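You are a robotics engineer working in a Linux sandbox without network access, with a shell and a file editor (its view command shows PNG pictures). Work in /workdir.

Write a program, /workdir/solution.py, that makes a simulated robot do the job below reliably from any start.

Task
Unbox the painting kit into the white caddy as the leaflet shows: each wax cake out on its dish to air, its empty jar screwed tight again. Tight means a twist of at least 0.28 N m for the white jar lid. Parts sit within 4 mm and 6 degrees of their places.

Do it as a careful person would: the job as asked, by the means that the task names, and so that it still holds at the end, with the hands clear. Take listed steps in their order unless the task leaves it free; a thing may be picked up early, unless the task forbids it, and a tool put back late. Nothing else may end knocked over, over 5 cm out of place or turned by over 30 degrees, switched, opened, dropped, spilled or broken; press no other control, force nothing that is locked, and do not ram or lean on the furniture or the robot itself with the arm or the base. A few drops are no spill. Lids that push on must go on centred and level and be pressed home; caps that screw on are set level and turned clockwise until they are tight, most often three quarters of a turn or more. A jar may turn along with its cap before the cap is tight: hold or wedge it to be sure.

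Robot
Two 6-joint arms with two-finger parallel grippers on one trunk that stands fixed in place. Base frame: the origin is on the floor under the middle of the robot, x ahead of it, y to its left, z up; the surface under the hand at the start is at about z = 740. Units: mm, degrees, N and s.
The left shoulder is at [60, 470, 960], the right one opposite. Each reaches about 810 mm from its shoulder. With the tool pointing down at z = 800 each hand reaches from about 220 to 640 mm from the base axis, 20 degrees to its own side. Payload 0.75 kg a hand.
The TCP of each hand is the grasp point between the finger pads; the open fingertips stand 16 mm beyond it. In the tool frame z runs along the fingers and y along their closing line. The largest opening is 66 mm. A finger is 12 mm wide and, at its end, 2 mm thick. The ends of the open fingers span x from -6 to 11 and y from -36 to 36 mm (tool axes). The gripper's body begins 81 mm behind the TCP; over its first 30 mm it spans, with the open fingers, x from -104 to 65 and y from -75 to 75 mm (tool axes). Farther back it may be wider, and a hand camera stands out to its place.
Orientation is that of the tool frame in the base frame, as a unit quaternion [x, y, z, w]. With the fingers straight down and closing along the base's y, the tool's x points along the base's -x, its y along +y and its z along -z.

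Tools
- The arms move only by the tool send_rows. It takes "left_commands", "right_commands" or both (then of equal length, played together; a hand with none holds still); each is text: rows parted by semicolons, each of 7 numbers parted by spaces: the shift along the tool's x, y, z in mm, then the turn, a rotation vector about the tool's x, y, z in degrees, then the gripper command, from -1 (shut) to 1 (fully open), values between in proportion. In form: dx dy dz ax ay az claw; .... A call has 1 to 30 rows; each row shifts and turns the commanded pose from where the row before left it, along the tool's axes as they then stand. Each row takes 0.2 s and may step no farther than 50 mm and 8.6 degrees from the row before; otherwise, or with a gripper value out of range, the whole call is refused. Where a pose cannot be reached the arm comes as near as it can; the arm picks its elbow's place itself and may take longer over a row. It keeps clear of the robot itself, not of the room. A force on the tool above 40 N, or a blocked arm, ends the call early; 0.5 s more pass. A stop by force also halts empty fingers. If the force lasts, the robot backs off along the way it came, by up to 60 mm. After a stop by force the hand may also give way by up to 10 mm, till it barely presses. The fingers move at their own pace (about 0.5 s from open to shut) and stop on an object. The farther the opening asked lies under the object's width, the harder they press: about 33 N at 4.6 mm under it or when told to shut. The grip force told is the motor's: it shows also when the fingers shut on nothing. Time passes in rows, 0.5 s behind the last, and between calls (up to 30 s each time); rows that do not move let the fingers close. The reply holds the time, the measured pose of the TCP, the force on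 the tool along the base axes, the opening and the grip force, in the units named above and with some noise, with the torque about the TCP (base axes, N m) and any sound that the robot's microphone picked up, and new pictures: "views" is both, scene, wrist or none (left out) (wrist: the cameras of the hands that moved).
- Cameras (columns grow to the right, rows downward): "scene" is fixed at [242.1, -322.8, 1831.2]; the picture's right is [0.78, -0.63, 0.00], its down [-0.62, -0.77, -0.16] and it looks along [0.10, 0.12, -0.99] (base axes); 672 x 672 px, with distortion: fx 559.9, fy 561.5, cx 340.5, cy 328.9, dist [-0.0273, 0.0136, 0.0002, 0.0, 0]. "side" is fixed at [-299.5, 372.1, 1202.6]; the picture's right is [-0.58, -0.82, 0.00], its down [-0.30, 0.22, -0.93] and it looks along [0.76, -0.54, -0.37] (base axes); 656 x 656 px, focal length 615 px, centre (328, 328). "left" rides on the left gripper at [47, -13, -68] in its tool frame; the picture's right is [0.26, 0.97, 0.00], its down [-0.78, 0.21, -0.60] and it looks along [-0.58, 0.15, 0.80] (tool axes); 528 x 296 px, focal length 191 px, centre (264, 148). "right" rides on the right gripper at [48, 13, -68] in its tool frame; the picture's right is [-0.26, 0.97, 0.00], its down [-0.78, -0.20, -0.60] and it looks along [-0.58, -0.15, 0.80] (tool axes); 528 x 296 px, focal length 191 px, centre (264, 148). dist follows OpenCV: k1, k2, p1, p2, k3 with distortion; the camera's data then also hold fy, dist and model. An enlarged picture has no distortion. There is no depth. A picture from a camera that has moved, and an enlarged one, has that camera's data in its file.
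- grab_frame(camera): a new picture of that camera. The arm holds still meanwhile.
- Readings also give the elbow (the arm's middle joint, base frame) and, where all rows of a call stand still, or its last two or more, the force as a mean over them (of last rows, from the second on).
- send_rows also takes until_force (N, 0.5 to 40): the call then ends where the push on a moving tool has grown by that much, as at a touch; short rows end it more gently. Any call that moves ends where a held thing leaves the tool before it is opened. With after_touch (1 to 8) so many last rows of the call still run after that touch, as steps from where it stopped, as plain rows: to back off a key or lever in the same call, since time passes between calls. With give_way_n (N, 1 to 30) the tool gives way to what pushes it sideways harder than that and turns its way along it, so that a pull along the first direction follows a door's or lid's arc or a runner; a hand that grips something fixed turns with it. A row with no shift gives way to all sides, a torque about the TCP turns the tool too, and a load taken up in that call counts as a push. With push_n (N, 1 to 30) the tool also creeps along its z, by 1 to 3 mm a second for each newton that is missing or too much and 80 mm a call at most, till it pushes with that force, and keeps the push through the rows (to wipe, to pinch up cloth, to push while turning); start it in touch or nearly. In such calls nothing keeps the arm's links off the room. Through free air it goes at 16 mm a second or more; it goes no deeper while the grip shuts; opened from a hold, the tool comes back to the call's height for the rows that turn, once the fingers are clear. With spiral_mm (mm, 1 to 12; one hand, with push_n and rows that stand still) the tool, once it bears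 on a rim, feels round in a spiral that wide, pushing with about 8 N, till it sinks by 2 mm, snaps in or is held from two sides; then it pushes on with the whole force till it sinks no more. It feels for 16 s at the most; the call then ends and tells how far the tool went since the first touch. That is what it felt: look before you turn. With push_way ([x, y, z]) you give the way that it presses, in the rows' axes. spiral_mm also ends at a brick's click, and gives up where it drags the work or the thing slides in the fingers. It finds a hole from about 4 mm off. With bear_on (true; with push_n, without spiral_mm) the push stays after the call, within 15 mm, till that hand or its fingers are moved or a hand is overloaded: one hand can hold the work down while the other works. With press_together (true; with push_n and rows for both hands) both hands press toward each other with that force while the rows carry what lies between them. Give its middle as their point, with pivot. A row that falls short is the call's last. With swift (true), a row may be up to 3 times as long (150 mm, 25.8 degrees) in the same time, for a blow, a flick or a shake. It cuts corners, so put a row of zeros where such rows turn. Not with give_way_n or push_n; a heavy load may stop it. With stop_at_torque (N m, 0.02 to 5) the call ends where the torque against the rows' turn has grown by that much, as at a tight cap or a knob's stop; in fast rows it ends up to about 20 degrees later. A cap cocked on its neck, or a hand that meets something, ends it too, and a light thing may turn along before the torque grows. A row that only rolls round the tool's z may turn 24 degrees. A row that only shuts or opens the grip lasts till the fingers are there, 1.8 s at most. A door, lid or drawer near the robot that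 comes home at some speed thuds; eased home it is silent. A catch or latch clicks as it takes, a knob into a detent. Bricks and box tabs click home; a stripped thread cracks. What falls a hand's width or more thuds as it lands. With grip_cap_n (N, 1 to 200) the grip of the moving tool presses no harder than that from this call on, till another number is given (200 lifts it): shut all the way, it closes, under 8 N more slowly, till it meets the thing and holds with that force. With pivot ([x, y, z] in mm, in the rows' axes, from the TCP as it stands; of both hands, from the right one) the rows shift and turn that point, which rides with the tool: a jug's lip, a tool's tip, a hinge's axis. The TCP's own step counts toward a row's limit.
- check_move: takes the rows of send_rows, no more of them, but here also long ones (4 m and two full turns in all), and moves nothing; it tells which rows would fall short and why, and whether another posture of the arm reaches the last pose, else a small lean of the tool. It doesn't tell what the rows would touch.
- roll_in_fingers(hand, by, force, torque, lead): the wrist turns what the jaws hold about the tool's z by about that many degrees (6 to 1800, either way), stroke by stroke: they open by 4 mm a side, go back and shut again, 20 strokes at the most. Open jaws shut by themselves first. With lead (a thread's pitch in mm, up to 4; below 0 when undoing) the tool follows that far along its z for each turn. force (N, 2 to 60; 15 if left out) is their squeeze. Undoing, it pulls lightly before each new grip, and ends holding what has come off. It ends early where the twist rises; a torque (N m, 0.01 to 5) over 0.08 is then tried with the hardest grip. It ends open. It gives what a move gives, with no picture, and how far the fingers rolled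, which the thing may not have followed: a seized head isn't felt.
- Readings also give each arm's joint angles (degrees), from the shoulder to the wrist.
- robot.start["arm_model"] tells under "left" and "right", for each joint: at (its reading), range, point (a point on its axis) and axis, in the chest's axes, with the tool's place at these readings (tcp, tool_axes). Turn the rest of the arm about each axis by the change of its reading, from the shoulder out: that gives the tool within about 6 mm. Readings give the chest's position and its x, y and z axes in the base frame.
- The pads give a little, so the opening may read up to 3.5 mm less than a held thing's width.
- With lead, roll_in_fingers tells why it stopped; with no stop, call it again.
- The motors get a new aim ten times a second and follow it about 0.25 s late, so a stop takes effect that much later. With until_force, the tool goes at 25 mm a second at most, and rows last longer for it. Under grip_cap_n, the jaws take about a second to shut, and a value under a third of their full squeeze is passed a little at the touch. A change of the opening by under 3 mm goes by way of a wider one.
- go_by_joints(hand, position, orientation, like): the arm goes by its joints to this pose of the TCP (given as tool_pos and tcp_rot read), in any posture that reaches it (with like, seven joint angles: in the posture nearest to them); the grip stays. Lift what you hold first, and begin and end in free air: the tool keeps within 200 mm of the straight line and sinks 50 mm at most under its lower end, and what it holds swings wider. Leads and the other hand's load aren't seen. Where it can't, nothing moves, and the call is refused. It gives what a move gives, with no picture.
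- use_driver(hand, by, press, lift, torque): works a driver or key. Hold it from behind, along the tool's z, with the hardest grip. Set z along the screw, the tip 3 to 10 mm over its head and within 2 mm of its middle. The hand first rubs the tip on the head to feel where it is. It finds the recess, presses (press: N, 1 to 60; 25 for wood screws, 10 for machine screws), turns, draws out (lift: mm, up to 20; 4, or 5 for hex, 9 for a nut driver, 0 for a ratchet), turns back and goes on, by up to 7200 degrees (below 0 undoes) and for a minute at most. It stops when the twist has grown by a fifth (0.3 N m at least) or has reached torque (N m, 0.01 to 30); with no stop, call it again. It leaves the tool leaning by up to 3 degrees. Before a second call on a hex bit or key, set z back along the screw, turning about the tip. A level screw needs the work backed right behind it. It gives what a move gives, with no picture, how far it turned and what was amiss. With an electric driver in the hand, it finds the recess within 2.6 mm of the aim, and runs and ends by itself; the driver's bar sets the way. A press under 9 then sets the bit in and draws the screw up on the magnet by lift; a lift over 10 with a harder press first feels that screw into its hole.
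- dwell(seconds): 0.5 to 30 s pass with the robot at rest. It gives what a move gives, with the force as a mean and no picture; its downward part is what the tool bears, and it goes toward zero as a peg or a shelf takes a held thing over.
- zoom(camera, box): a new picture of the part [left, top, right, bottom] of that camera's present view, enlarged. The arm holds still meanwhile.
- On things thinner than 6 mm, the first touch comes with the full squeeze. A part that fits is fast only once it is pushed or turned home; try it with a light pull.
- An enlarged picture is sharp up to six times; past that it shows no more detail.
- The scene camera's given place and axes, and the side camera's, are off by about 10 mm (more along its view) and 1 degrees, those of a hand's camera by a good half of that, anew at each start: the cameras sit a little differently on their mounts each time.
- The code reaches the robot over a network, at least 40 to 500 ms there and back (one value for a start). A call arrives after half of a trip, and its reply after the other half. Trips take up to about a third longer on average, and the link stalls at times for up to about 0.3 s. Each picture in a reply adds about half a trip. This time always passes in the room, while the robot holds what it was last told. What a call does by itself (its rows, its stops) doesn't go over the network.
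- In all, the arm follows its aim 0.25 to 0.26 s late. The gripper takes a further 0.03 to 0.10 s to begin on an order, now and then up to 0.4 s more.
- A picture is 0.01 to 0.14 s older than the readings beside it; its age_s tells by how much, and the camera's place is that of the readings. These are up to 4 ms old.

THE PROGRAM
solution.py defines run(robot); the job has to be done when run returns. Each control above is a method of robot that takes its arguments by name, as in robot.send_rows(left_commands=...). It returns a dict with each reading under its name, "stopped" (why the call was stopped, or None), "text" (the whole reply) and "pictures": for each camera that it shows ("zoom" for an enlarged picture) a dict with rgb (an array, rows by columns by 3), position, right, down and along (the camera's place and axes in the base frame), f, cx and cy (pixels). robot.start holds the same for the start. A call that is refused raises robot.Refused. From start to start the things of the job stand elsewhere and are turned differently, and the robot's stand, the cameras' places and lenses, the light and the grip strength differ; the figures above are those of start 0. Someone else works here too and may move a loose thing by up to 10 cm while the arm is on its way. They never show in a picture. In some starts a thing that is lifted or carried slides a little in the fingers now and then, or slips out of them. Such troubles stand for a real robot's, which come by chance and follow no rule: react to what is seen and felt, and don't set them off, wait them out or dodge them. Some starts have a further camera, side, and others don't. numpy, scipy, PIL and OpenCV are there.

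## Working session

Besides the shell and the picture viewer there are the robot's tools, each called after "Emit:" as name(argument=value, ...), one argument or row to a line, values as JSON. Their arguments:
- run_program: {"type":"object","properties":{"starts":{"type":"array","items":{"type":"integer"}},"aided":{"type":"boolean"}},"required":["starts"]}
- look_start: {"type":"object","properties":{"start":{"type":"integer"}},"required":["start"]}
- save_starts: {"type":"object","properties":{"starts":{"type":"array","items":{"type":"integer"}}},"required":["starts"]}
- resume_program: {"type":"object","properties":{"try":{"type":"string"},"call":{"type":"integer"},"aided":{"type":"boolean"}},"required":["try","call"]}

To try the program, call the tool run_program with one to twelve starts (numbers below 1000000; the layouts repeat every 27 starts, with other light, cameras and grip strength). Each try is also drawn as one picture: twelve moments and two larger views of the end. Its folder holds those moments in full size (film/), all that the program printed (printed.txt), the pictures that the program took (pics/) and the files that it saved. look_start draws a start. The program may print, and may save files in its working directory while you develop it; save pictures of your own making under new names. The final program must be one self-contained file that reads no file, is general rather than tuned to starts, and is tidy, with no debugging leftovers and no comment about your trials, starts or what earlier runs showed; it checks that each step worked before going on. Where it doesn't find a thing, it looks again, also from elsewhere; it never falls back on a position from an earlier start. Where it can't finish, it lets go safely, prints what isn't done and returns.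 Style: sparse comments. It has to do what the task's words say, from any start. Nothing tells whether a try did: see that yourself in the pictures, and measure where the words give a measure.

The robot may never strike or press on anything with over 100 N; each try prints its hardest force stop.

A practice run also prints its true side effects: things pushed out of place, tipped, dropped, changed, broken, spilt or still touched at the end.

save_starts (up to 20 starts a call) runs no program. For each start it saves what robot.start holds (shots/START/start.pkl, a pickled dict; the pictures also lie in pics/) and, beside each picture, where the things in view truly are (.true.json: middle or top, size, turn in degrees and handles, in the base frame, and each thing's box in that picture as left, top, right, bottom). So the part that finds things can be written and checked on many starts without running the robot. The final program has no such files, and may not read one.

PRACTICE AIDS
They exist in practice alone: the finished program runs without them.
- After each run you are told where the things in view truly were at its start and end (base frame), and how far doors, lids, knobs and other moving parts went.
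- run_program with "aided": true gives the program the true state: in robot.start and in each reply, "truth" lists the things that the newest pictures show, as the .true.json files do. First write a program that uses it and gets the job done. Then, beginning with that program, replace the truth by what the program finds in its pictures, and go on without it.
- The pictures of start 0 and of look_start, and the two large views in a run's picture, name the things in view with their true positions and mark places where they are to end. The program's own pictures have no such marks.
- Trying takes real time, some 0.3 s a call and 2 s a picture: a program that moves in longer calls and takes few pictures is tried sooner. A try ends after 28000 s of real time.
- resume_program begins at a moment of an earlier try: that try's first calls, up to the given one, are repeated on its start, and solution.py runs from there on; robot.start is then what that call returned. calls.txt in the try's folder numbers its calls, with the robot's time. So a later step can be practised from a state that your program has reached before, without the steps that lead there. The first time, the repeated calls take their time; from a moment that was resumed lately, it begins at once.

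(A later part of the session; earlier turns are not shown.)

```bash
cd /workdir; ls -la src exp tmp | head -80; wc -l src/*.py
```

```text
exp:
total 44
drwxr-xr-x  2 agent agent 4096 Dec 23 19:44 .
drwxr-xr-x 10 agent agent 4096 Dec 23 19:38 ..
-rw-r--r--  1 agent agent 2277 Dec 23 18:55 base0.py
-rw-r--r--  1 agent agent 1329 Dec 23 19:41 dbg.py
-rw-r--r--  1 agent agent 1392 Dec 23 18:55 e1.py
-rw-r--r--  1 agent agent 1322 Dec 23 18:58 e2.py
-rw-r--r--  1 agent agent  681 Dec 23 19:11 e3.py
-rw-r--r--  1 agent agent 1734 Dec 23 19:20 e4.py
-rw-r--r--  1 agent agent 1540 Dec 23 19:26 e5.py
-rw-r--r--  1 agent agent 1803 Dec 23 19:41 e6.py
-rw-r--r--  1 agent agent 1413 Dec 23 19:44 e7.py

src:
total 128
drwxr-xr-x  2 agent agent  4096 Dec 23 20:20 .
drwxr-xr-x 10 agent agent  4096 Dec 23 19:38 ..
-rw-r--r--  1 agent agent  5571 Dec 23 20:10 a_geom.py
-rw-r--r--  1 agent agent  9485 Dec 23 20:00 b_edges.py
-rw-r--r--  1 agent agent  8536 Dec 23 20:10 c_model.py
-rw-r--r--  1 agent agent  4804 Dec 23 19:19 d_kin.py
-rw-r--r--  1 agent agent 13328 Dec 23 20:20 e_arm.py
-rw-r--r--  1 agent agent  4145 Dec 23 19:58 f_overhead.py
-rw-r--r--  1 agent agent 10373 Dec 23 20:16 g_things.py
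-rw-r--r--  1 agent agent  8287 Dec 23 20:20 h_detect.py
-rw-r--r--  1 agent agent 11740 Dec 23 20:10 i_plan.py
-rw-r--r--  1 agent agent  5829 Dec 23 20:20 j_survey.py
-rw-r--r--  1 agent agent  8600 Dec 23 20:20 k_handling.py

tmp:
total 22828
drwxr-xr-x  2 agent agent    4096 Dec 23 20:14 .
drwxr-xr-x 10 agent agent    4096 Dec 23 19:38 ..
-rw-r--r--  1 agent agent   90698 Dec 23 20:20 all.py
-rw-r--r--  1 agent agent 1489893 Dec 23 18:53 cad.png
-rw-r--r--  1 agent agent    2378 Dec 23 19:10 errm.py
-rw-r--r--  1 agent agent  231611 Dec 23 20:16 f27.png
-rw-r--r--  1 agent agent  205351 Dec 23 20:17 f28.png
-rw-r--r--  1 agent agent  190058 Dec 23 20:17 f29.png
-rw-r--r--  1 agent agent  225886 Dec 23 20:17 f30.png
-rw-r--r--  1 agent agent  206426 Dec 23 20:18 f31.png
-rw-r--r--  1 agent agent  224333 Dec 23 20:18 f32.png
-rw-r--r--  1 agent agent  232013 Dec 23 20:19 f34.png
-rw-r--r--  1 agent agent  207784 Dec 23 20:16 f35.png
-rw-r--r--  1 agent agent  220362 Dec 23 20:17 f36.png
-rw-r--r--  1 agent agent  219275 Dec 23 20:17 f37.png
-rw-r--r--  1 agent agent  209305 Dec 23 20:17 f39.png
-rw-r--r--  1 agent agent  219162 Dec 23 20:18 f42.png
-rw-r--r--  1 agent agent  205554 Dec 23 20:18 f43.png
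-rw-r--r--  1 agent agent  192703 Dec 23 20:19 f45.png
-rw-r--r--  1 agent agent    2453 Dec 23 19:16 fing.py
-rw-r--r--  1 agent agent     488 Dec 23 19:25 fr.py
-rw-r--r--  1 agent agent     758 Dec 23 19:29 fr2.py
-rw-r--r--  1 agent agent     782 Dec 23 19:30 fr3.py
-rw-r--r--  1 agent agent    2326 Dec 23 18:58 geo1.py
-rw-r--r--  1 agent agent    3331 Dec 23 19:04 geo2.py
-rw-r--r--  1 agent agent     447 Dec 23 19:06 geo3.pkl
-rw-r--r--  1 agent agent    3098 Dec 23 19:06 geo3.py
-rw-r--r--  1 agent agent    1582 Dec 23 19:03 kin.py
-rw-r--r--  1 agent agent 1782744 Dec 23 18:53 leaf.png
-rw-r--r--  1 agent agent    1387 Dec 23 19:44 lib.py
-rw-r--r--  1 agent agent 1523867 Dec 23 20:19 m.png
-rw-r--r--  1 agent agent 5637724 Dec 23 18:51 m0.png
-rw-r--r--  1 agent agent 3628725 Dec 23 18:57 m1.png
-rw-r--r--  1 agent agent 5795125 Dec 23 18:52 m2.png
-rw-r--r--  1 agent agent     779 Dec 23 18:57 mont.py
-rw-r--r--  1 agent agent     209 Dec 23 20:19 o1.txt
-rw-r--r--  1 agent agent     305 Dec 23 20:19 o2.txt
-rw-r--r--  1 agent agent     889 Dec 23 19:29 plot.py
-rw-r--r--  1 agent agent    1486 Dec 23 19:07 pnp.py
-rw-r--r--  1 agent agent  137410 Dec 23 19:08 pnp_006_start2.pkl
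-rw-r--r--  1 agent agent  138246 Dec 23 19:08 pnp_006_start6.pkl
-rw-r--r--  1 agent agent     710 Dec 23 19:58 restitch.py
-rw-r--r--  1 agent agent     798 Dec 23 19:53 t1.py
-rw-r--r--  1 agent agent    1775 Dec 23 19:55 t2.py
-rw-r--r--  1 agent agent    1290 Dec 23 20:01 t3.py
-rw-r--r--  1 agent agent    1093 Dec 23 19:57 t4.py
-rw-r--r--  1 agent agent    1130 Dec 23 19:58 t5.py
-rw-r--r--  1 agent agent     752 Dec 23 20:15 t6.py
  170 src/a_geom.py
  211 src/b_edges.py
  163 src/c_model.py
  105 src/d_kin.py
  274 src/e_arm.py
   88 src/f_overhead.py
  212 src/g_things.py
  146 src/h_detect.py
  217 src/i_plan.py
  109 src/j_survey.py
  195 src/k_handling.py
 1890 total
```

```bash
cd /workdir; cat src/a_geom.py src/c_model.py src/d_kin.py
```

```text
import functools

import cv2
import numpy as np
from scipy import ndimage
from scipy.optimize import least_squares
from scipy.spatial.transform import Rotation

X, Y, Z = np.eye(3)
DOWN = np.diag([-1.0, 1.0, -1.0])
SIDE = {"left": 1.0, "right": -1.0}


class Trouble(Exception):
    """A step did not work out."""


def vec(*a):
    return np.array(a, float)


def norm(v):
    return float(np.linalg.norm(v))


def unit(v):
    v = np.asarray(v, float)
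    return v / (np.linalg.norm(v, axis=-1, keepdims=True) + 1e-12)


def rot(v):
    """Rotation matrix of a rotation vector in degrees."""
    return cv2.Rodrigues(np.radians(np.asarray(v, float)))[0]


def rotvec(R):
    return np.degrees(Rotation.from_matrix(R).as_rotvec())


def angle(a, b):
    return float(np.degrees(np.arccos(np.clip(unit(a) @ unit(b), -1, 1))))


def swing(a, b):
    """The least rotation that takes direction a to direction b."""
    axis = np.cross(unit(a), unit(b))
    return rot(unit(axis if norm(axis) > 1e-9 else across(a)[0]) * angle(a, b))


def across(a):
    u = unit(np.cross(a, X if abs(unit(a)[0]) < 0.8 else Y))
    return u, np.cross(unit(a), u)


def wrap(deg, period=360.0):
    return (deg + period / 2) % period - period / 2


def heading(v):
    return float(np.degrees(np.arctan2(v[1], v[0])))


def flat(deg):
    return vec(np.cos(np.radians(deg)), np.sin(np.radians(deg)), 0)


class Pose:
    def __init__(self, p=(0, 0, 0), R=None):
        self.p = np.array(p, float)
        self.R = np.eye(3) if R is None else np.array(R, float)

    def __mul__(self, other):
        return Pose(self.p + self.R @ other.p, self.R @ other.R)

    def __call__(self, points):
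        return np.asarray(points, float) @ self.R.T + self.p

    def inv(self):
        return Pose(-self.R.T @ self.p, self.R.T)

    def shifted(self, d):
        return Pose(self.p + d, self.R)

    def nudged(self, x):
        """Shifted by x[:3] and turned in place by x[3:], both along the outer frame's axes."""
        return Pose(self.p + x[:3], rot(x[3:6]) @ self.R)

    def minus(self, other):
        return np.r_[self.p - other.p, rotvec(self.R @ other.R.T)]

    def toward(self, other, t):
        return self.nudged(other.minus(self) * t)


def planar(x, y, turn):
    return Pose((x, y, 0), rot(Z * turn))


class Solids:
    """Boxes and cylinders, by centre, axes and half sizes; a cylinder lies along its own z."""

    def __init__(self, centre=(), axes=(), half=(), is_round=()):
        self.centre, self.half = np.reshape(centre, (-1, 3)), np.reshape(half, (-1, 3))
        self.axes, self.is_round = np.reshape(axes, (-1, 3, 3)), np.array(is_round, bool)

    def __add__(self, other):
        return Solids(*(np.concatenate([getattr(s, k) for s in (self, other)]) for k in ("centre", "axes", "half", "is_round")))

    def __getitem__(self, k):
        return Solids(self.centre[k], self.axes[k], self.half[k], self.is_round[k])

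    def moved(self, pose):
        return Solids(pose(self.centre), pose.R @ self.axes, self.half, self.is_round)

    def local(self, points):
        return (np.asarray(points, float)[None] - self.centre[:, None]) @ self.axes

    def distances(self, points):
        """Signed distance from each solid to each point."""
        d = np.abs(self.local(points))
        d[self.is_round, :, 0] = np.hypot(d[self.is_round, :, 0], d[self.is_round, :, 1])
        d[self.is_round, :, 1] = -1e3
        d -= self.half[:, None]
        return np.sqrt((np.maximum(d, 0) ** 2).sum(2)) + np.minimum(d.max(2), 0)

    def distance(self, points):
        return self.distances(points).min(0, initial=1e3)

    def near(self, point, reach):
        return self[self.distances([point])[:, 0] < reach]

    def top(self, points, grow=0.0):
        """The height of the highest upright solid under or over each point."""
        d = np.abs(self.local(points)[..., :2]) - self.half[:, None, :2]
        return np.where((d < grow).all(2), (self.centre[:, 2] + self.half[:, 2])[:, None], 0).max(0)

    def skin(self, gap):
        """Points on the surfaces, about so far apart."""
        parts = []
        for centre, axes, half, is_round in zip(self.centre, self.axes, self.half, self.is_round):
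            grid = np.stack(np.meshgrid(*[np.linspace(-1, 1, int(2 * h / gap) + 2) for h in half]), -1).reshape(-1, 3)
            grid = grid[np.abs(grid).max(1) > 0.999]
            if is_round:
                grid[:, :2] = unit(grid[:, :2]) * np.abs(grid[:, :2]).max(1, keepdims=True)
            parts.append(grid * half @ axes.T + centre)
        return np.vstack(parts)

    def hides(self, points, eye, slack=0.7):
        p = self.local(points)
        d = self.local([eye]) - p
        d[np.abs(d) < 1e-9] = 1e-9
        half = np.maximum(self.half * np.where(self.is_round[:, None], (0.85, 0.85, 1), 1) - slack, 0.1)[:, None]
        a, b = (-half - p) / d, (half - p) / d
        enter, leave = np.minimum(a, b).max(2), np.maximum(a, b).min(2)
        return ((leave > np.maximum(enter, 0)) & (enter < 1)).any(0)


def box(x, y, z):
    spans = np.array([x, y, z], float)
    return Solids(spans.mean(1), np.eye(3), np.abs(spans[:, 1] - spans[:, 0]) / 2, [False])


def cylinder(radius, low, high):
    return Solids(Z * (low + high) / 2, np.eye(3), (radius, radius, (high - low) / 2), [True])


def open_box(hx, hy, wall, low, floor, high):
    x, y = (-hx, hx), (-hy, hy)
    walls = [box((s * hx, s * (hx - wall)), y, (low, high)) + box(x, (s * hy, s * (hy - wall)), (low, high)) for s in (1, -1)]
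    return sum(walls, box(x, y, (low, floor)))


# ---------------------------------------------------------------- the caddy, the board and the cartons
# The work frame starts under the caddy's middle, with x toward its tall rail and the base frame's heights.

TABLE, BOARD, FLOOR, RIM, DECK, RAIL, RACK = 740.0, 749.0, 753.0, 769.0, 765.0, 801.0, 771.0
COLOUR_SIDE = {"pink": 1.0, "blue": -1.0}
DISH = {c: vec(-61, 36 * s, DECK) for c, s in COLOUR_SIDE.items()}
TUBE_HOLE = {c: vec(65, 105 * s, RAIL) for c, s in COLOUR_SIDE.items()}
PEN_HOLE = {c: vec(65, 52 * s, RAIL) for c, s in COLOUR_SIDE.items()}
WELLS = [vec(-61, 105 * s, DECK) for s in (1, -1)]
BEDS = [vec(-1, 62 * s, DECK) for s in (1, -1)]
SLOT = vec(65, 0, RAIL)
CARTON_HALF, BOARD_HALF = (138.0, 108.0), (160.0, 400.0)
RINGS = [(c, place[c], r) for c in COLOUR_SIDE for place, r in ((DISH, 17.0), (TUBE_HOLE, 13.4), (PEN_HOLE, 6.9))]


def sides(half):
    return (X, Y, half[0], half[1]), (-X, Y, half[0], half[1]), (Y, X, half[1], half[0]), (-Y, X, half[1], half[0])


def caddy_edges():
    parts = [rectangle(SLOT, 3.25, 5.75, BLACK, WHITE, 1.5), rectangle(vec(67.5, 0, RAIL), 22.5, 135, WHITE, None, 6)]
    for colour, centre, r in RINGS:
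        count = int(2 * r) + 16
        parts += [circle(centre + 0.3 * Z, r + 4.3, RING[colour], WHITE, count),
                  circle(centre + 0.3 * Z, r + 0.9, WHITE, RING[colour], count, FINE)]
    for s, well, bed in zip((1, -1), WELLS, BEDS):
        parts += [circle(well, 19.85, SHADE, WHITE, 36), rectangle(bed, 25.2, 45.2, SHADE, WHITE, 5),
                  segment((-90, 135 * s, DECK), (45, 135 * s, DECK), s * Y, WHITE, None, 22)]
    return join(parts + [segment((-90, -135, DECK), (-90, 135, DECK), -X, WHITE, None, 44)])


def carton_edges(eye):
    parts = []
    for out, along, reach, half in sides(CARTON_HALF):
        for face, inset, foot, colour in ((out, 0.0, (0.0, 750.6), WOOD), (-out, 3.1, (4.8, FLOOR), CREAM)):
            p = out * (reach - inset - 1.4 * (face @ out)) + Z * (RIM - 1.3)
            k = unit(np.cross(along, eye - p))
            p = p + 1.4 * k * np.sign(k @ face)
            low = out * (reach - foot[0]) + Z * foot[1]
            if (eye - low) @ face > 0:
                p = low
            parts.append(segment(p - along * (half - 14), p + along * (half - 14), face, PURPLE, colour, 22))
    return join(parts)


def board_edges(eye):
    parts = []
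    for out, along, reach, half in sides(BOARD_HALF):
        p = out * reach + Z * (BOARD - 0.9)
        e = segment(p - along * half, p + along * half, out, WOOD, GREEN, int(half / 8))
        parts.append(e if (eye - p) @ out < 0 else e[:0])
    return join(parts)


CADDY_EDGES = caddy_edges()
CARTON_SOLIDS = open_box(*CARTON_HALF, 3, BOARD, FLOOR, RIM)
RACK_SOLIDS = sum((box((x, x + 7), (-77, 77), (FLOOR, RACK)) for x in (-67, 8)), Solids())
RACK_SOLIDS += sum((box((x, x + 7), (y - 2.5, y + 2.5), (RACK, 778)) for x in (-67, 8) for y in (-66, -44, 44, 66)), Solids())
RACK_TOP = box((-67, 15), (-77, 77), (FLOOR, RACK))
FIXTURES = {
    "caddy": (Pose(), lambda eye: CADDY_EDGES, box((-90, 90), (-135, 135), (BOARD, DECK)) + box((45, 90), (-135, 135), (BOARD, RAIL))),
    "board": (Pose((-25, 0, 0)), board_edges, box((-160, 160), (-400, 400), (TABLE, BOARD)) + box((-235, 900), (-900, 900), (600, TABLE))),
    "left carton": (Pose((-25, 282, 0)), carton_edges, CARTON_SOLIDS),
    "right carton": (Pose((-25, -282, 0)), carton_edges, CARTON_SOLIDS + RACK_SOLIDS)}


class Site:
    """Where the fixtures stand in the work frame."""

    def __init__(self):
        self.poses = {name: entry[0] for name, entry in FIXTURES.items()}
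        self.clutter = Solids()

    def solids(self):
        return sum((FIXTURES[name][2].moved(pose) for name, pose in self.poses.items()), Solids())

    def edges(self, view, names=FIXTURES, margin=-40):
        """The fixtures' edges that the view should show."""
        eye = view.pose.p
        e = join([FIXTURES[n][1](self.poses[n].inv()(eye)).moved(self.poses[n]) for n in names])
        e = e[view.inside(view.project(e.p), margin) & ((e.p - eye) @ view.pose.R[:, 2] > 25)]
        e = e[(e.tag != FINE) | (view.f / np.linalg.norm(e.p - eye, axis=1) > 2.2)]
        return e[~(self.solids() + self.clutter).hides(e.p, eye, 1.4)]

    def marks(self):
        """Points on the coloured rings and on the cartons' walls, by colour."""
        marks = {c: self.poses["caddy"](np.vstack([circle(p, r + 2.6, WHITE, None, 16).p for k, p, r in RINGS if k == c]))
                 for c in COLOUR_SIDE}
        wall = rectangle(Z * 762, 136, 106, WHITE, None, 16).p
        return dict(marks, purple=np.vstack([self.poses[side + " carton"](wall) for side in SIDE]))

    def fit_camera(self, view, spread, reaches=(6, 4, 2.5, 2), start=np.zeros(6)):
        """Fits a nudge of the view's pose to the fixtures."""
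        base = view.pose
        view.pose = base.nudged(start)
        e, view.pose = self.edges(view), base
        if len(e) < 10:
            return None
        return fit_edges(lambda x: [(view, e, base.nudged(x), True)], start, spread, reaches, np.zeros(6))

    def search_camera(self, view, spread, turn):
        """As fit_camera, for a view whose pose may be off by several degrees."""
        maps = {k: np.sqrt(cv2.GaussianBlur(m.astype(np.float32), (0, 0), 0.014 * view.f)) for k, m in mark_maps(view.img).items()}
        grid = np.linspace(-turn, turn, 2 * int(turn / 1.6) + 3)
        turns = np.stack(np.meshgrid(grid, grid, grid), -1).reshape(-1, 3)
        Rs = Rotation.from_rotvec(np.radians(turns)).as_matrix() @ view.pose.R
        score = np.zeros(len(turns))
        for name, points in self.marks().items():
            d = (points - view.pose.p) @ Rs
            uv = d[..., :2] / np.maximum(d[..., 2:], 1e-3) * view.f + view.c
            score += (view.sample(uv, maps[name]) * view.inside(uv)).sum(1)
        fits = []
        for _ in range(6):
            best = turns[score.argmax()]
            score[np.linalg.norm(turns - best, axis=1) < 3] = -1
            fits.append(self.fit_camera(view, spread, (10, 9, 7, 5, 4, 3, 2, 2), np.r_[0, 0, 0, best]))
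        return max((f for f in fits if f), key=lambda f: f.count, default=None)

    def colour_gain(self, views):
        """The factors that give the cartons' floors their known colour."""
        grid = np.mgrid[-115:116:10, -85:86:10, FLOOR:FLOOR + 1].reshape(3, -1).T
        points = np.vstack([self.poses[side + " carton"](grid) for side in SIDE])
        seen = np.vstack([v.sample(v.project(points))[v.open_at(v.project(points))] for v in views])
        seen = seen[seen.sum(1) > np.percentile(seen.sum(1), 45)] if len(seen) > 40 else CREAM[None]
        return CREAM / np.median(seen, 0)


def chroma(img):
    level = np.log(cv2.GaussianBlur(img, (0, 0), 0.7) + 12)
    return level[..., 0] - level[..., 1], level[..., 2] - level[..., 1], level.mean(2)


def mark_maps(img):
    red, blue, light = chroma(img)
    red, blue = red - np.median(red) + 0.05, blue - np.median(blue) - 0.08
    return {"pink": np.clip((np.minimum(red - 0.12, blue + 0.02)) / 0.1, 0, 1) * (light > 4.6) * (blue < red),
            "blue": np.clip((blue - red - 0.3) / 0.2, 0, 1) * (blue > 0.1),
            "purple": np.clip(np.minimum(blue - 0.05, red - 0.08) / 0.1, 0, 1) * (light < 4.8)}


def find_layout(view, cell=4.0):
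    """A rough pose of the work frame in the base frame from an overhead view, and how well it matches."""
    def features(img):
        red, blue, light = chroma(img.astype(np.float32))
        return np.dstack([2 * red, blue, 0.25 * np.maximum(light, np.median(light) - 0.3)])

    x, y = np.mgrid[-210:161:cell, -424:425:cell]
    pattern = np.tile(GREEN, x.shape + (1,))
    pattern[(np.abs(x + 25) < BOARD_HALF[0]) & (np.abs(y) < BOARD_HALF[1])] = WOOD
    pattern[(np.abs(x) < 90) & (np.abs(y) < 135)] = WHITE
    for rim, colour in ((1, PURPLE), (-6, CREAM)):
        pattern[(np.abs(x + 25) < CARTON_HALF[0] + rim) & (np.abs(np.abs(y) - 282) < CARTON_HALF[1] + rim)] = colour
    pattern, best = features(pattern), (-1, None)
    grid = np.mgrid[-460:461:cell, -800:801:cell, 0:1].transpose(1, 2, 3, 0)[:, :, 0]
    for turn in np.arange(-45, 46, 1.5):
        frame = planar(470, 0, turn)
        match = cv2.matchTemplate(features(view.sample(view.project(frame(grid) + Z * 760))), pattern, cv2.TM_CCOEFF_NORMED)
        _, score, _, (j, i) = cv2.minMaxLoc(match)
        if score > best[0]:
            best = score, frame * Pose(grid[i, j] - (x[0, 0], y[0, 0], 0))
    return best[::-1]


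# ---------------------------------------------------------------- kinematics and the hand's shape

UPPER, ELBOW_BEND, FORE, HAND = 305.94, 11.25, 300.0, 200.0
Q_LOW, Q_HIGH = vec(-175, -104, 2, -175, -105, -175), vec(175, 70, 178, 175, 126, 175)
TIP, PAD_X = 16.0, 3.3
MASSES = (0.8, 0.7, 0.7)


def about_y(deg):
    c, s = np.cos(np.radians(deg)), np.sin(np.radians(deg))
    return np.array([[c, 0, s], [0, 1, 0], [-s, 0, c]])


def about_z(deg):
    c, s = np.cos(np.radians(deg)), np.sin(np.radians(deg))
    return np.array([[c, -s, 0], [s, c, 0], [0, 0, 1]])


def shoulder(side):
    return vec(60, 470 * side, 960)


def chain(side, q, stretch=(0.0, 0.0)):
    """Tool pose, elbow, wrist and the joints' axes at the six joint angles q."""
    waist = about_z(-side * q[0])
    elbow = shoulder(side) + waist @ about_y(q[1] + ELBOW_BEND)[:, 2] * (UPPER + stretch[0])
    fore = waist @ about_y(q[1] + q[2])
    wrist = elbow + fore[:, 2] * (FORE + stretch[1])
    rolled = fore @ about_z(-side * q[3])
    R = rolled @ about_y(q[4]) @ about_z(-side * q[5])
    axes = np.array([-side * Z, waist[:, 1], waist[:, 1], -side * fore[:, 2], rolled[:, 1], -side * R[:, 2]])
    return Pose(wrist + R[:, 2] * HAND, R), elbow, wrist, axes


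def jacobian(side, q):
    """Tool shift (mm) and turn (degrees) for each degree of each joint."""
    tool, elbow, wrist, axes = chain(side, q)
    levers = tool.p - np.array([shoulder(side)] * 2 + [elbow] + [wrist] * 3)
    return np.vstack([np.radians(np.cross(axes, levers)).T, axes.T])


def gravity_torques(side, q):
    tool, elbow, wrist, axes = chain(side, q)
    base = shoulder(side)
    weights = [(1, base + 0.7 * (elbow - base)), (2, elbow + 0.6 * (wrist - elbow)), (5, tool((-8, 0, -110)))]
    pivots = [base, base, elbow, wrist, wrist, wrist]
    return vec(*[sum(axes[j] @ np.cross(at - pivots[j], -Z) * m * 0.0098 for m, (last, at) in zip(MASSES, weights) if last >= j)
                 for j in range(6)])


def inverse(side, pose, near=None):
    """Joint angles for a tool pose, elbow up, or None; near picks the wrist's branch."""
    d = pose.p - pose.R[:, 2] * HAND - shoulder(side)
    length = norm(d)
    if not 130 < length < UPPER + FORE - 0.3:
        return None
    q0 = -side * heading(d)
    lift = np.degrees(np.arccos((UPPER ** 2 + length ** 2 - FORE ** 2) / (2 * UPPER * length)))
    bend = np.degrees(np.arccos((length ** 2 - UPPER ** 2 - FORE ** 2) / (2 * UPPER * FORE)))
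    q1, q2 = np.degrees(np.arccos(d[2] / length)) - lift - ELBOW_BEND, bend + ELBOW_BEND
    W = (about_z(-side * q0) @ about_y(q1 + q2)).T @ pose.R
    q4 = np.degrees(np.arccos(np.clip(W[2, 2], -1, 1)))
    q3, q5 = -side * np.degrees(np.arctan2(W[1, 2], W[0, 2])), -side * np.degrees(np.arctan2(W[2, 1], -W[2, 0]))
    q = vec(q0, q1, q2, q3, q4, q5)
    flipped = vec(q0, q1, q2, wrap(q3 + 180), -q4, wrap(q5 + 180))
    if near is not None and abs(wrap(flipped[3] - near[3])) + abs(q4 + near[4]) < abs(wrap(q3 - near[3])) + abs(q4 - near[4]):
        q = flipped
    if near is not None:
        q[[3, 5]] = near[[3, 5]] + wrap(q[[3, 5]] - near[[3, 5]])
    return q


def finger_point(s, width, x, y, back):
    """A point of finger s, y out from its inner face and back from its tip, in the tool frame."""
    return vec(x, s * (width / 2 + y + 0.097 * back), TIP - back)


def finger_edges(width, eye, length=26.0):
    parts = []
    for s in (1, -1):
        near, far, outer = (finger_point(s, width, x, y, 0) for x, y in ((8.3, 0), (-1.65, 0), (8.3, 1.55)))
        parts += [segment(outer, finger_point(s, width, 8.3 + 0.195 * length, 1.55 + 0.354 * length, length),
                          X + s * Y, BLACK, WHITE, 24), segment(near, outer, X + Z, BLACK, WHITE, 2)]
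        if s * eye[1] < width / 2 - 3:
            parts += [segment(near, far, -s * Y, BLACK, WHITE, 8),
                      segment(far, finger_point(s, width, -1.65 - 0.355 * length, 0, length), -s * Y, BLACK, WHITE, 24)]
    return join(parts)


def finger_section(s, width, back):
    thick = np.interp(back, (0, 38, 55, 75), (1.6, 15.5, 30, 34))
    near, far = 8.3 + 0.2 * back + np.interp(back, (38, 55), (0, 3)), -1.7 - 0.355 * min(back, 50)
    inner = -0.097 * back * (back > 45)
    return np.array([finger_point(s, width, x, y, back) for x in (near, far) for y in (inner, thick)])


def finger_mask(view, tool, width, grow=3):
    mask = np.zeros(view.img.shape[:2], np.uint8)
    for s in (1, -1):
        for a, b in ((0, 38), (38, 55), (55, 68)):
            uv = view.project(tool(np.vstack([finger_section(s, width, a), finger_section(s, width, b)])))
            cv2.fillConvexPoly(mask, cv2.convexHull(np.clip(uv, -3000, 3000).round().astype(np.int32)), 1)
    return cv2.dilate(mask, np.ones((2 * grow + 1,) * 2, np.uint8)).astype(np.float32)
```

```bash
cd /workdir; cat src/e_arm.py src/f_overhead.py
```

```text
# ---------------------------------------------------------------- one arm: where it truly is, and how to move it

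BASE, OFFSET, GIVE, STRETCH, PAD, MOUNT, LOCAL = (slice(a, b) for a, b in zip((0, 6, 12, 18, 20, 23, 29), (6, 12, 18, 20, 23, 29, 35)))
LOCAL_SPREAD = vec(0.7, 0.7, 0.7, 0.2, 0.2, 0.3)
MODEL_SPREAD = np.r_[14, 14, 3, 0.3, 0.3, 1.2, 1, 1, 1, 3, 2, 2, 0.01, 0.15, 0.3, 0.6, 0.8, 0.01, 0.7, 0.7, 0.6, 0.6, 0.6,
                     7, 7, 7, 0.6, 0.6, 0.6, LOCAL_SPREAD]
OPEN = 66.0
LEARNING = vec(0.5, 0.5, 0.3, 0.4, 0.3, 0.4)
LEAST_MOVE = vec(0.03, 0.12, 0.1, 0.08, 0.06, 0.15)


class Arm:
    """The readings come from the motors; a Kalman filter fed by the hand's camera turns them into true poses."""

    def __init__(self, rig, name):
        self.rig, self.name, self.side = rig, name, SIDE[name]
        self.x, self.P = np.zeros(len(MODEL_SPREAD)), np.diag(MODEL_SPREAD ** 2)
        self.q, self.opening, self.cap = None, OPEN, None
        self.read(rig.robot.start)
        self.aim = self.q.copy()
        self.lead = np.array([[-0.17, -1.8, -0.5, -0.15, -0.3, -0.15], [0.17, -0.4, -0.1, 0.15, 0.0, 0.15]])
        self.mount = self.told.inv() * View(rig.robot.start["pictures"][name]).told
        self.known, self.gain, self.load, self.hold = False, 1.0, None, None

    def read(self, reply):
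        key = self.name + "_"
        if key + "tool_pos" not in reply:
            return
        self.told = Pose(reply[key + "tool_pos"], Rotation.from_quat(reply[key + "tcp_rot"]).as_matrix())
        self.width, self.force = reply[key + "gripper_width"], np.array(reply[key + "ft_force"])
        self.torque = np.array(reply[key + "ft_torque"])
        q = np.delete(np.array(reply[key + "joint angles"], float), 2)
        J = jacobian(self.side, q)
        q = q + np.linalg.solve(J.T @ J + 0.5 * np.eye(6), J.T @ self.told.minus(chain(self.side, q)[0]))
        if self.q is not None:
            keep = np.exp(-norm(J @ (q - self.q) * vec(1, 1, 1, 3, 3, 3)) / 150 - 0.002)
            self.x[LOCAL] *= keep
            self.P[LOCAL] *= keep
            self.P[:, LOCAL] *= keep
            self.P[LOCAL, LOCAL] += np.diag(LOCAL_SPREAD ** 2) * (1 - keep ** 2)
        self.q = q

    def true_pose(self, q, x=None):
        x = self.x if x is None else x
        tool = chain(self.side, q + x[OFFSET] + x[GIVE] * gravity_torques(self.side, q), x[STRETCH])[0] * Pose(x[PAD])
        pivot = Pose(shoulder(self.side))
        return (self.rig.from_base * pivot.nudged(x[BASE]) * pivot.inv() * tool).nudged(x[LOCAL])

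    def camera_pose(self, x=None):
        x = self.x if x is None else x
        return self.true_pose(self.q, x) * self.mount.nudged(x[MOUNT])

    @property
    def pose(self):
        return self.true_pose(self.q)

    def joints_for(self, pose, near=None, exact=True):
        """Joint readings at which the tool truly has this pose, or None."""
        pivot = Pose(shoulder(self.side))
        to_arm = (self.rig.from_base * pivot.nudged(self.x[BASE]) * pivot.inv()).inv()
        q = inverse(self.side, to_arm * pose * Pose(-self.x[PAD]), None if near is None else near + self.x[OFFSET])
        if q is None:
            return None
        q = q - self.x[OFFSET]
        for _ in range(2 * exact):
            J = jacobian(self.side, q + self.x[OFFSET])
            miss = pose.minus(self.true_pose(q))
            q = q + np.linalg.solve(J.T @ J + 0.002 * np.eye(6), J.T @ np.r_[to_arm.R @ miss[:3], to_arm.R @ miss[3:]])
        return q

    # -- seeing

    def picture(self, box=None):
        if box is None:
            pic = self.rig.call("grab_frame", camera=self.name)["pictures"][self.name]
        else:
            pic = self.rig.call("zoom", camera=self.name, box=[int(round(b)) for b in box])["pictures"]["zoom"]
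        return self.place_view(View(pic, self.gain))

    def place_view(self, view):
        view.pose, view.tool = self.camera_pose(), self.pose
        view.hidden = finger_mask(view, view.tool, self.width)
        return view

    def camera_slopes(self):
        now = self.camera_pose()
        return np.stack([self.camera_pose(self.x + 0.01 * d).minus(now) / 0.01 for d in np.eye(len(self.x))], 1)

    def absorb(self, H, change, cov):
        """Updates the filter, given the change and the remaining covariance of the quantity H x."""
        before = H @ self.P @ H.T
        gain = self.P @ H.T @ np.linalg.inv(before)
        self.x = self.x + gain @ change
        self.P = self.P - gain @ (before - cov) @ gain.T
        return gain

    def fix(self, view):
        """Corrects the hand's pose by the fixed things in a fresh view; tells whether that worked."""
        H = self.camera_slopes()
        spread = H @ self.P @ H.T
        site, fit = self.rig.site, None
        if self.known:
            doubt = np.sqrt(np.trace(spread[3:, 3:])) / 57 + np.sqrt(np.trace(spread[:3, :3])) / 120
            first = float(np.clip(1.5 * doubt * view.f, 3, 12))
            fit = site.fit_camera(view, spread, (first, 0.6 * first + 0.8, 2.5, 2))
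        if fit is None or fit.share < 0.55:
            wide = site.search_camera(view, spread + np.diag(vec(3, 3, 3, 1, 1, 1) ** 2), 3.0 if self.known else 10.0)
            if wide and wide.share > 0.6 and wide.count > 150:
                fit = site.fit_camera(view, spread, (2.5, 2), wide.x)
        good = fit is not None and fit.share >= 0.55 and fit.count >= (25 if self.known else 150)
        if good:
            seen = view.pose.nudged(fit.x)
            gain = self.absorb(H, fit.x, fit.cov)
            self.x = self.x + gain @ seen.minus(self.camera_pose())
            self.known = True
        self.place_view(view)
        return good

    def look(self, box=None):
        view = self.picture(box)
        view.fixed = self.fix(view)
        return view

    def learn_mount(self, views):
        """Finds the camera's place on the hand from the fingertips; views are (view, opening)."""
        mount = self.mount
        grid = np.arange(-19.5, 19.6, 1.5)
        shifts = np.stack(np.meshgrid(grid, grid, grid), -1).reshape(-1, 3)
        score = np.zeros(len(shifts))
        for view, width in views:
            view.hidden[:] = 0
            e = finger_edges(width, np.zeros(3), 12)[::3]
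            light = cv2.GaussianBlur(np.clip(view.img.mean(2), 45, 110), (0, 0), 2)
            n, uv = image_normals(view, e, mount)[2], view.project(e.p[None] - shifts[:, None], mount)
            score += (view.sample(uv + 5 * n, light) - view.sample(uv - 5 * n, light)).sum(1)
        x = np.r_[shifts[score.argmax()], 0, 0, 0]
        spread = self.P[MOUNT, MOUNT]
        for length, reaches in ((12, (12, 8, 6, 4)), (26, (6, 4, 3, 2, 2))):
            edges = [finger_edges(width, mount.p + x[:3], length) for _, width in views]
            fit = fit_edges(lambda x: [(v, e, mount.nudged(x), True) for (v, _), e in zip(views, edges)], x, spread, reaches,
                            self.x[MOUNT], noise=2.0)
            x = fit.x
        if fit.share > 0.55:
            self.absorb(np.eye(len(self.x))[MOUNT], x - self.x[MOUNT], fit.cov)
        return fit.share > 0.55

    # -- moving

    def rows(self, aims):
        """Rows that take the commanded pose through these joint angles."""
        rows, before = [], chain(self.side, self.aim)[0]
        for aim in aims:
            after = chain(self.side, aim)[0]
            step = before.inv() * after
            rows.append(" ".join("%.4f" % v for v in (*step.p, *rotvec(step.R), self.opening / 33 - 1)))
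            before, self.aim = after, aim
        return {self.name + "_commands": ";".join(rows)}

    def leads(self, q):
        """How far a command must run ahead of each joint to turn it backward or forward."""
        return self.lead * vec(1, max(gravity_torques(self.side, q)[1], 2.0) / 7.5, 1, 1, 1, 1)

    def aims_along(self, path):
        """Commands for a path of joint angles, and the way that each joint turns last."""
        aims, before, lead, way = [], self.q, self.aim - self.q, np.zeros(6)
        for q in path:
            moves = np.abs(q - before) > 0.9 * LEAST_MOVE
            way = np.where(moves, np.sign(q - before), way)
            low, high = self.leads(q)
            lead = np.where(way > 0, high, np.where(way < 0, low, np.clip(lead, 0.8 * low + 0.2 * high, 0.2 * low + 0.8 * high)))
            aim, last = np.clip(q + lead, Q_LOW + 0.5, Q_HIGH - 0.5), aims[-1] if aims else self.aim
            step = chain(self.side, aim)[0].minus(chain(self.side, last)[0])
            count = int(max(norm(step[:3]) / 46, norm(step[3:]) / 8.0)) + 1
            aims += [last + (aim - last) * (k + 1) / count for k in range(count)]
            before = np.where(moves, q, before)
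        return aims, way

    def learn_leads(self, goal, way):
        for j in np.flatnonzero(way):
            self.lead[int(way[j] > 0), j] += LEARNING[j] * np.clip(goal[j] - self.q[j], -0.8, 0.8)
        self.lead = np.clip(self.lead, -3.5, 1.5)
        middle = self.lead.mean(0)
        self.lead = np.array([np.minimum(self.lead[0], middle), np.maximum(self.lead[1], middle)])

    def anchor(self):
        """Sets the commanded pose to where the arm stands, after the robot has changed it by itself."""
        self.aim = np.clip(self.q + self.leads(self.q).mean(0), Q_LOW + 0.5, Q_HIGH - 0.5)
        pose = chain(self.side, self.aim)[0]
        self.rig.call("go_by_joints", hand=self.name, position=pose.p.tolist(), like=np.insert(self.aim, 2, 0).tolist(),
                      orientation=Rotation.from_matrix(pose.R).as_quat().tolist())

    def follow(self, path, free=True, **options):
        return self.rig.follow({self: path}, free, **options)

    def line(self, target, step=12.0, turn=4.0, start=None):
        """Joint angles along a straight line to a true pose."""
        q = self.q if start is None else start
        start = self.true_pose(q)
        gap = target.minus(start)
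        path = []
        for share in eased(max(norm(gap[:3]) / step, norm(gap[3:]) / turn)):
            q = self.joints_for(start.toward(target, share), q)
            if q is None or (q < Q_LOW).any() or (q > Q_HIGH).any():
                raise Trouble("the %s arm cannot reach that far" % self.name)
            path.append(q)
        return path

    def move(self, target, step=12.0, **options):
        return self.follow(self.line(target, step), **options)

    def settle(self, target, within=(0.6, 2.5, 1.0), point=(0, 0, 0), tries=6):
        """Trims the pose till a point of the tool is within tolerances sideways, in height and in angle."""
        weights = 1 / np.repeat(within, (2, 1, 3))
        for attempt in range(tries + 1):
            miss = (target * Pose(point)).minus(self.pose * Pose(point)) * weights
            error = max(norm(miss[:2]), abs(miss[2]), norm(miss[3:]))
            if error < 1 or attempt == tries:
                return error
            now = self.pose * Pose(point)
            J = np.stack([(self.true_pose(self.q + 0.01 * d) * Pose(point)).minus(now) / 0.01 for d in np.eye(6)], 1) * weights[:, None]
            stiff = vec(1, 2, 1, 0.6, 0.6, 0.3) / max(error, 1)
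            for _ in range(3):
                dq = np.linalg.solve(J.T @ J + np.diag(stiff ** 2), J.T @ miss)
                stiff = np.where(np.abs(dq) < LEAST_MOVE, 1e3, stiff)
            self.follow([self.q + dq * share for share in eased(np.abs(dq).max() / 1.5)])

    def grip(self, opening, force=None):
        options = {} if force in (None, self.cap) else {"grip_cap_n": force}
        self.opening, self.cap = float(np.clip(opening, 0, OPEN)), force or self.cap
        return self.rig.call("send_rows", **self.rows([self.aim]), **options)


def eased(steps):
    """Shares of a way of so many steps that starts and ends gently."""
    count = int(np.ceil(steps))
    if count < 2:
        return [1.0]
    t = (np.arange(count + 2) + 1.0) / (count + 2)
    return 0.35 * t + 0.65 * (3 - 2 * t) * t * t


class Rig:
    """The robot, its two arms, and the way from the base frame to the work frame."""

    def __init__(self, robot):
        self.robot, self.from_base, self.site, self.arms = robot, Pose(), Site(), {}
        self.arms = {name: Arm(self, name) for name in SIDE}

    def call(self, control, **arguments):
        reply = getattr(self.robot, control)(**arguments)
        for arm in self.arms.values():
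            arm.read(reply)
        return reply

    def follow(self, paths, free=True, **options):
        """Moves arms through their paths of joint angles; tells whether they went all the way."""
        plans = {arm: arm.aims_along(path) for arm, path in paths.items()}
        count = max(len(aims) for aims, _ in plans.values())
        count += count > 6 and free
        for k in range(0, count, 30):
            rows = {}
            for arm, (aims, _) in plans.items():
                rows.update(arm.rows((aims + aims[-1:] * count)[k:min(k + 30, count)]))
            reply = self.call("send_rows", **rows, **options)
            if reply["stopped"] or "out of reach" in reply["text"]:
                for arm in paths:
                    arm.anchor()
                return False
        for arm, (_, way) in plans.items():
            if free:
                arm.learn_leads(paths[arm][-1], way)
        return True


# ---------------------------------------------------------------- the camera over the table

FIELD = vec(330, 580)


class Overhead:
    def __init__(self, rig):
        self.rig, self.gain = rig, 1.0
        self.to_work = Pose()

    def picture(self, box=None):
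        if box is None:
            view = View(self.rig.call("grab_frame", camera="scene")["pictures"]["scene"], self.gain)
        else:
            view = View(self.rig.call("zoom", camera="scene", box=[int(b) for b in box])["pictures"]["zoom"], self.gain)
        view.pose = self.to_work * view.told
        return view

    def locate(self):
        """Finds the work frame; tells whether that worked."""
        view = self.picture()
        view.pose = find_layout(view)[0].inv() * view.told
        fit = self.rig.site.fit_camera(view, vec(25, 25, 25, 1.5, 1.5, 1.5), (6, 5, 4, 3, 2, 2))
        if fit is None or fit.share < 0.5:
            return False
        view.pose = view.pose.nudged(fit.x)
        self.to_work = view.pose * view.told.inv()
        self.gain = self.rig.site.colour_gain([view])
        return True

    def base_frame(self):
        """The base frame's pose in the work frame, as far as this camera's data tell it."""
        told = View(self.rig.robot.start["pictures"]["scene"]).told.p
        turn = about_z(heading(self.to_work.R[:, 0]))
        return Pose((self.to_work(told) - turn @ told) * (1, 1, 0), turn)

    def mosaic(self, low=(-215, -470), high=(215, 470), tile=400.0, density=1.8):
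        """One view straight down from the camera's place, sharp between the corners low and high."""
        whole = self.picture()
        grid = np.mgrid[low[0]:high[0]:20j, low[1]:high[1]:40j, DECK:DECK + 1].reshape(3, -1).T
        uv = whole.project(grid)
        uv = uv[whole.inside(uv)]
        first, span = uv.min(0) - 4, np.ptp(uv, axis=0) + 8
        counts = np.ceil(span / (tile * whole.scale(grid.mean(0))))
        size = (span / counts).max() + 8
        tiles = []
        for cell in np.unique((uv - first) // (span / counts), axis=0):
            corner = np.clip(first + (cell + 0.5) * span / counts - size / 2, 0, whole.size - size)
            tiles.append(self.picture(np.r_[corner, corner + size]))
        return stitch(whole, tiles, density)

    def refine(self, view):
        """Trims the camera's pose by the caddy and the board."""
        site, base = self.rig.site, view.pose
        e = site.edges(view)
        fit = fit_edges(lambda x: [(view, e, base.nudged(x), True)], np.zeros(6), vec(15, 15, 15, 1, 1, 1), (5, 3, 2, 2))
        view.pose = base.nudged(fit.x)
        self.to_work = view.pose * base.inv() * self.to_work
        return fit


def intrinsics(view):
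    return np.array([[view.f, 0, view.c[0]], [0, view.f, view.c[1]], [0, 0, 1]])


def stitch(whole, tiles, density):
    """Blends enlarged parts into the whole view, turned straight down."""
    eye, (rows, columns) = whole.pose.p, (2 * FIELD * density).astype(int).tolist()
    view = View({"rgb": np.zeros((rows, columns, 3), np.uint8), "position": eye, "right": -Y, "down": -X, "along": -Z,
                 "f": (eye[2] - DECK) * density, "cx": (FIELD[1] - eye[1]) * density, "cy": (FIELD[0] - eye[0]) * density})

    def warp(img, part, onto, flags=cv2.INTER_LINEAR):
        H = intrinsics(part) @ part.pose.R.T @ onto.pose.R @ np.linalg.inv(intrinsics(onto))
        return cv2.warpPerspective(img, H, onto.size.astype(int).tolist(), flags=cv2.WARP_INVERSE_MAP | flags)

    total = np.full((rows, columns), 1e-9, np.float32)
    for part in [whole] + tiles:
        inner = np.pad(np.ones(part.size[::-1].astype(int) - 6, np.uint8), 3)
        weight = cv2.distanceTransform(inner, cv2.DIST_C, 3) ** 3 * np.float32(1e-8 if part is whole else 1)
        exposure = cv2.blur(warp(whole.img, whole, part) + 5, (151, 151)) / cv2.blur(part.img + 5, (151, 151))
        weight = warp(weight, part, view)
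        view.img += warp(part.img * exposure, part, view, cv2.INTER_CUBIC).clip(0) * weight[..., None]
        total += weight
    view.img /= total[..., None]
    view.hidden = (total < 1e-7).astype(np.float32)
    return view
```

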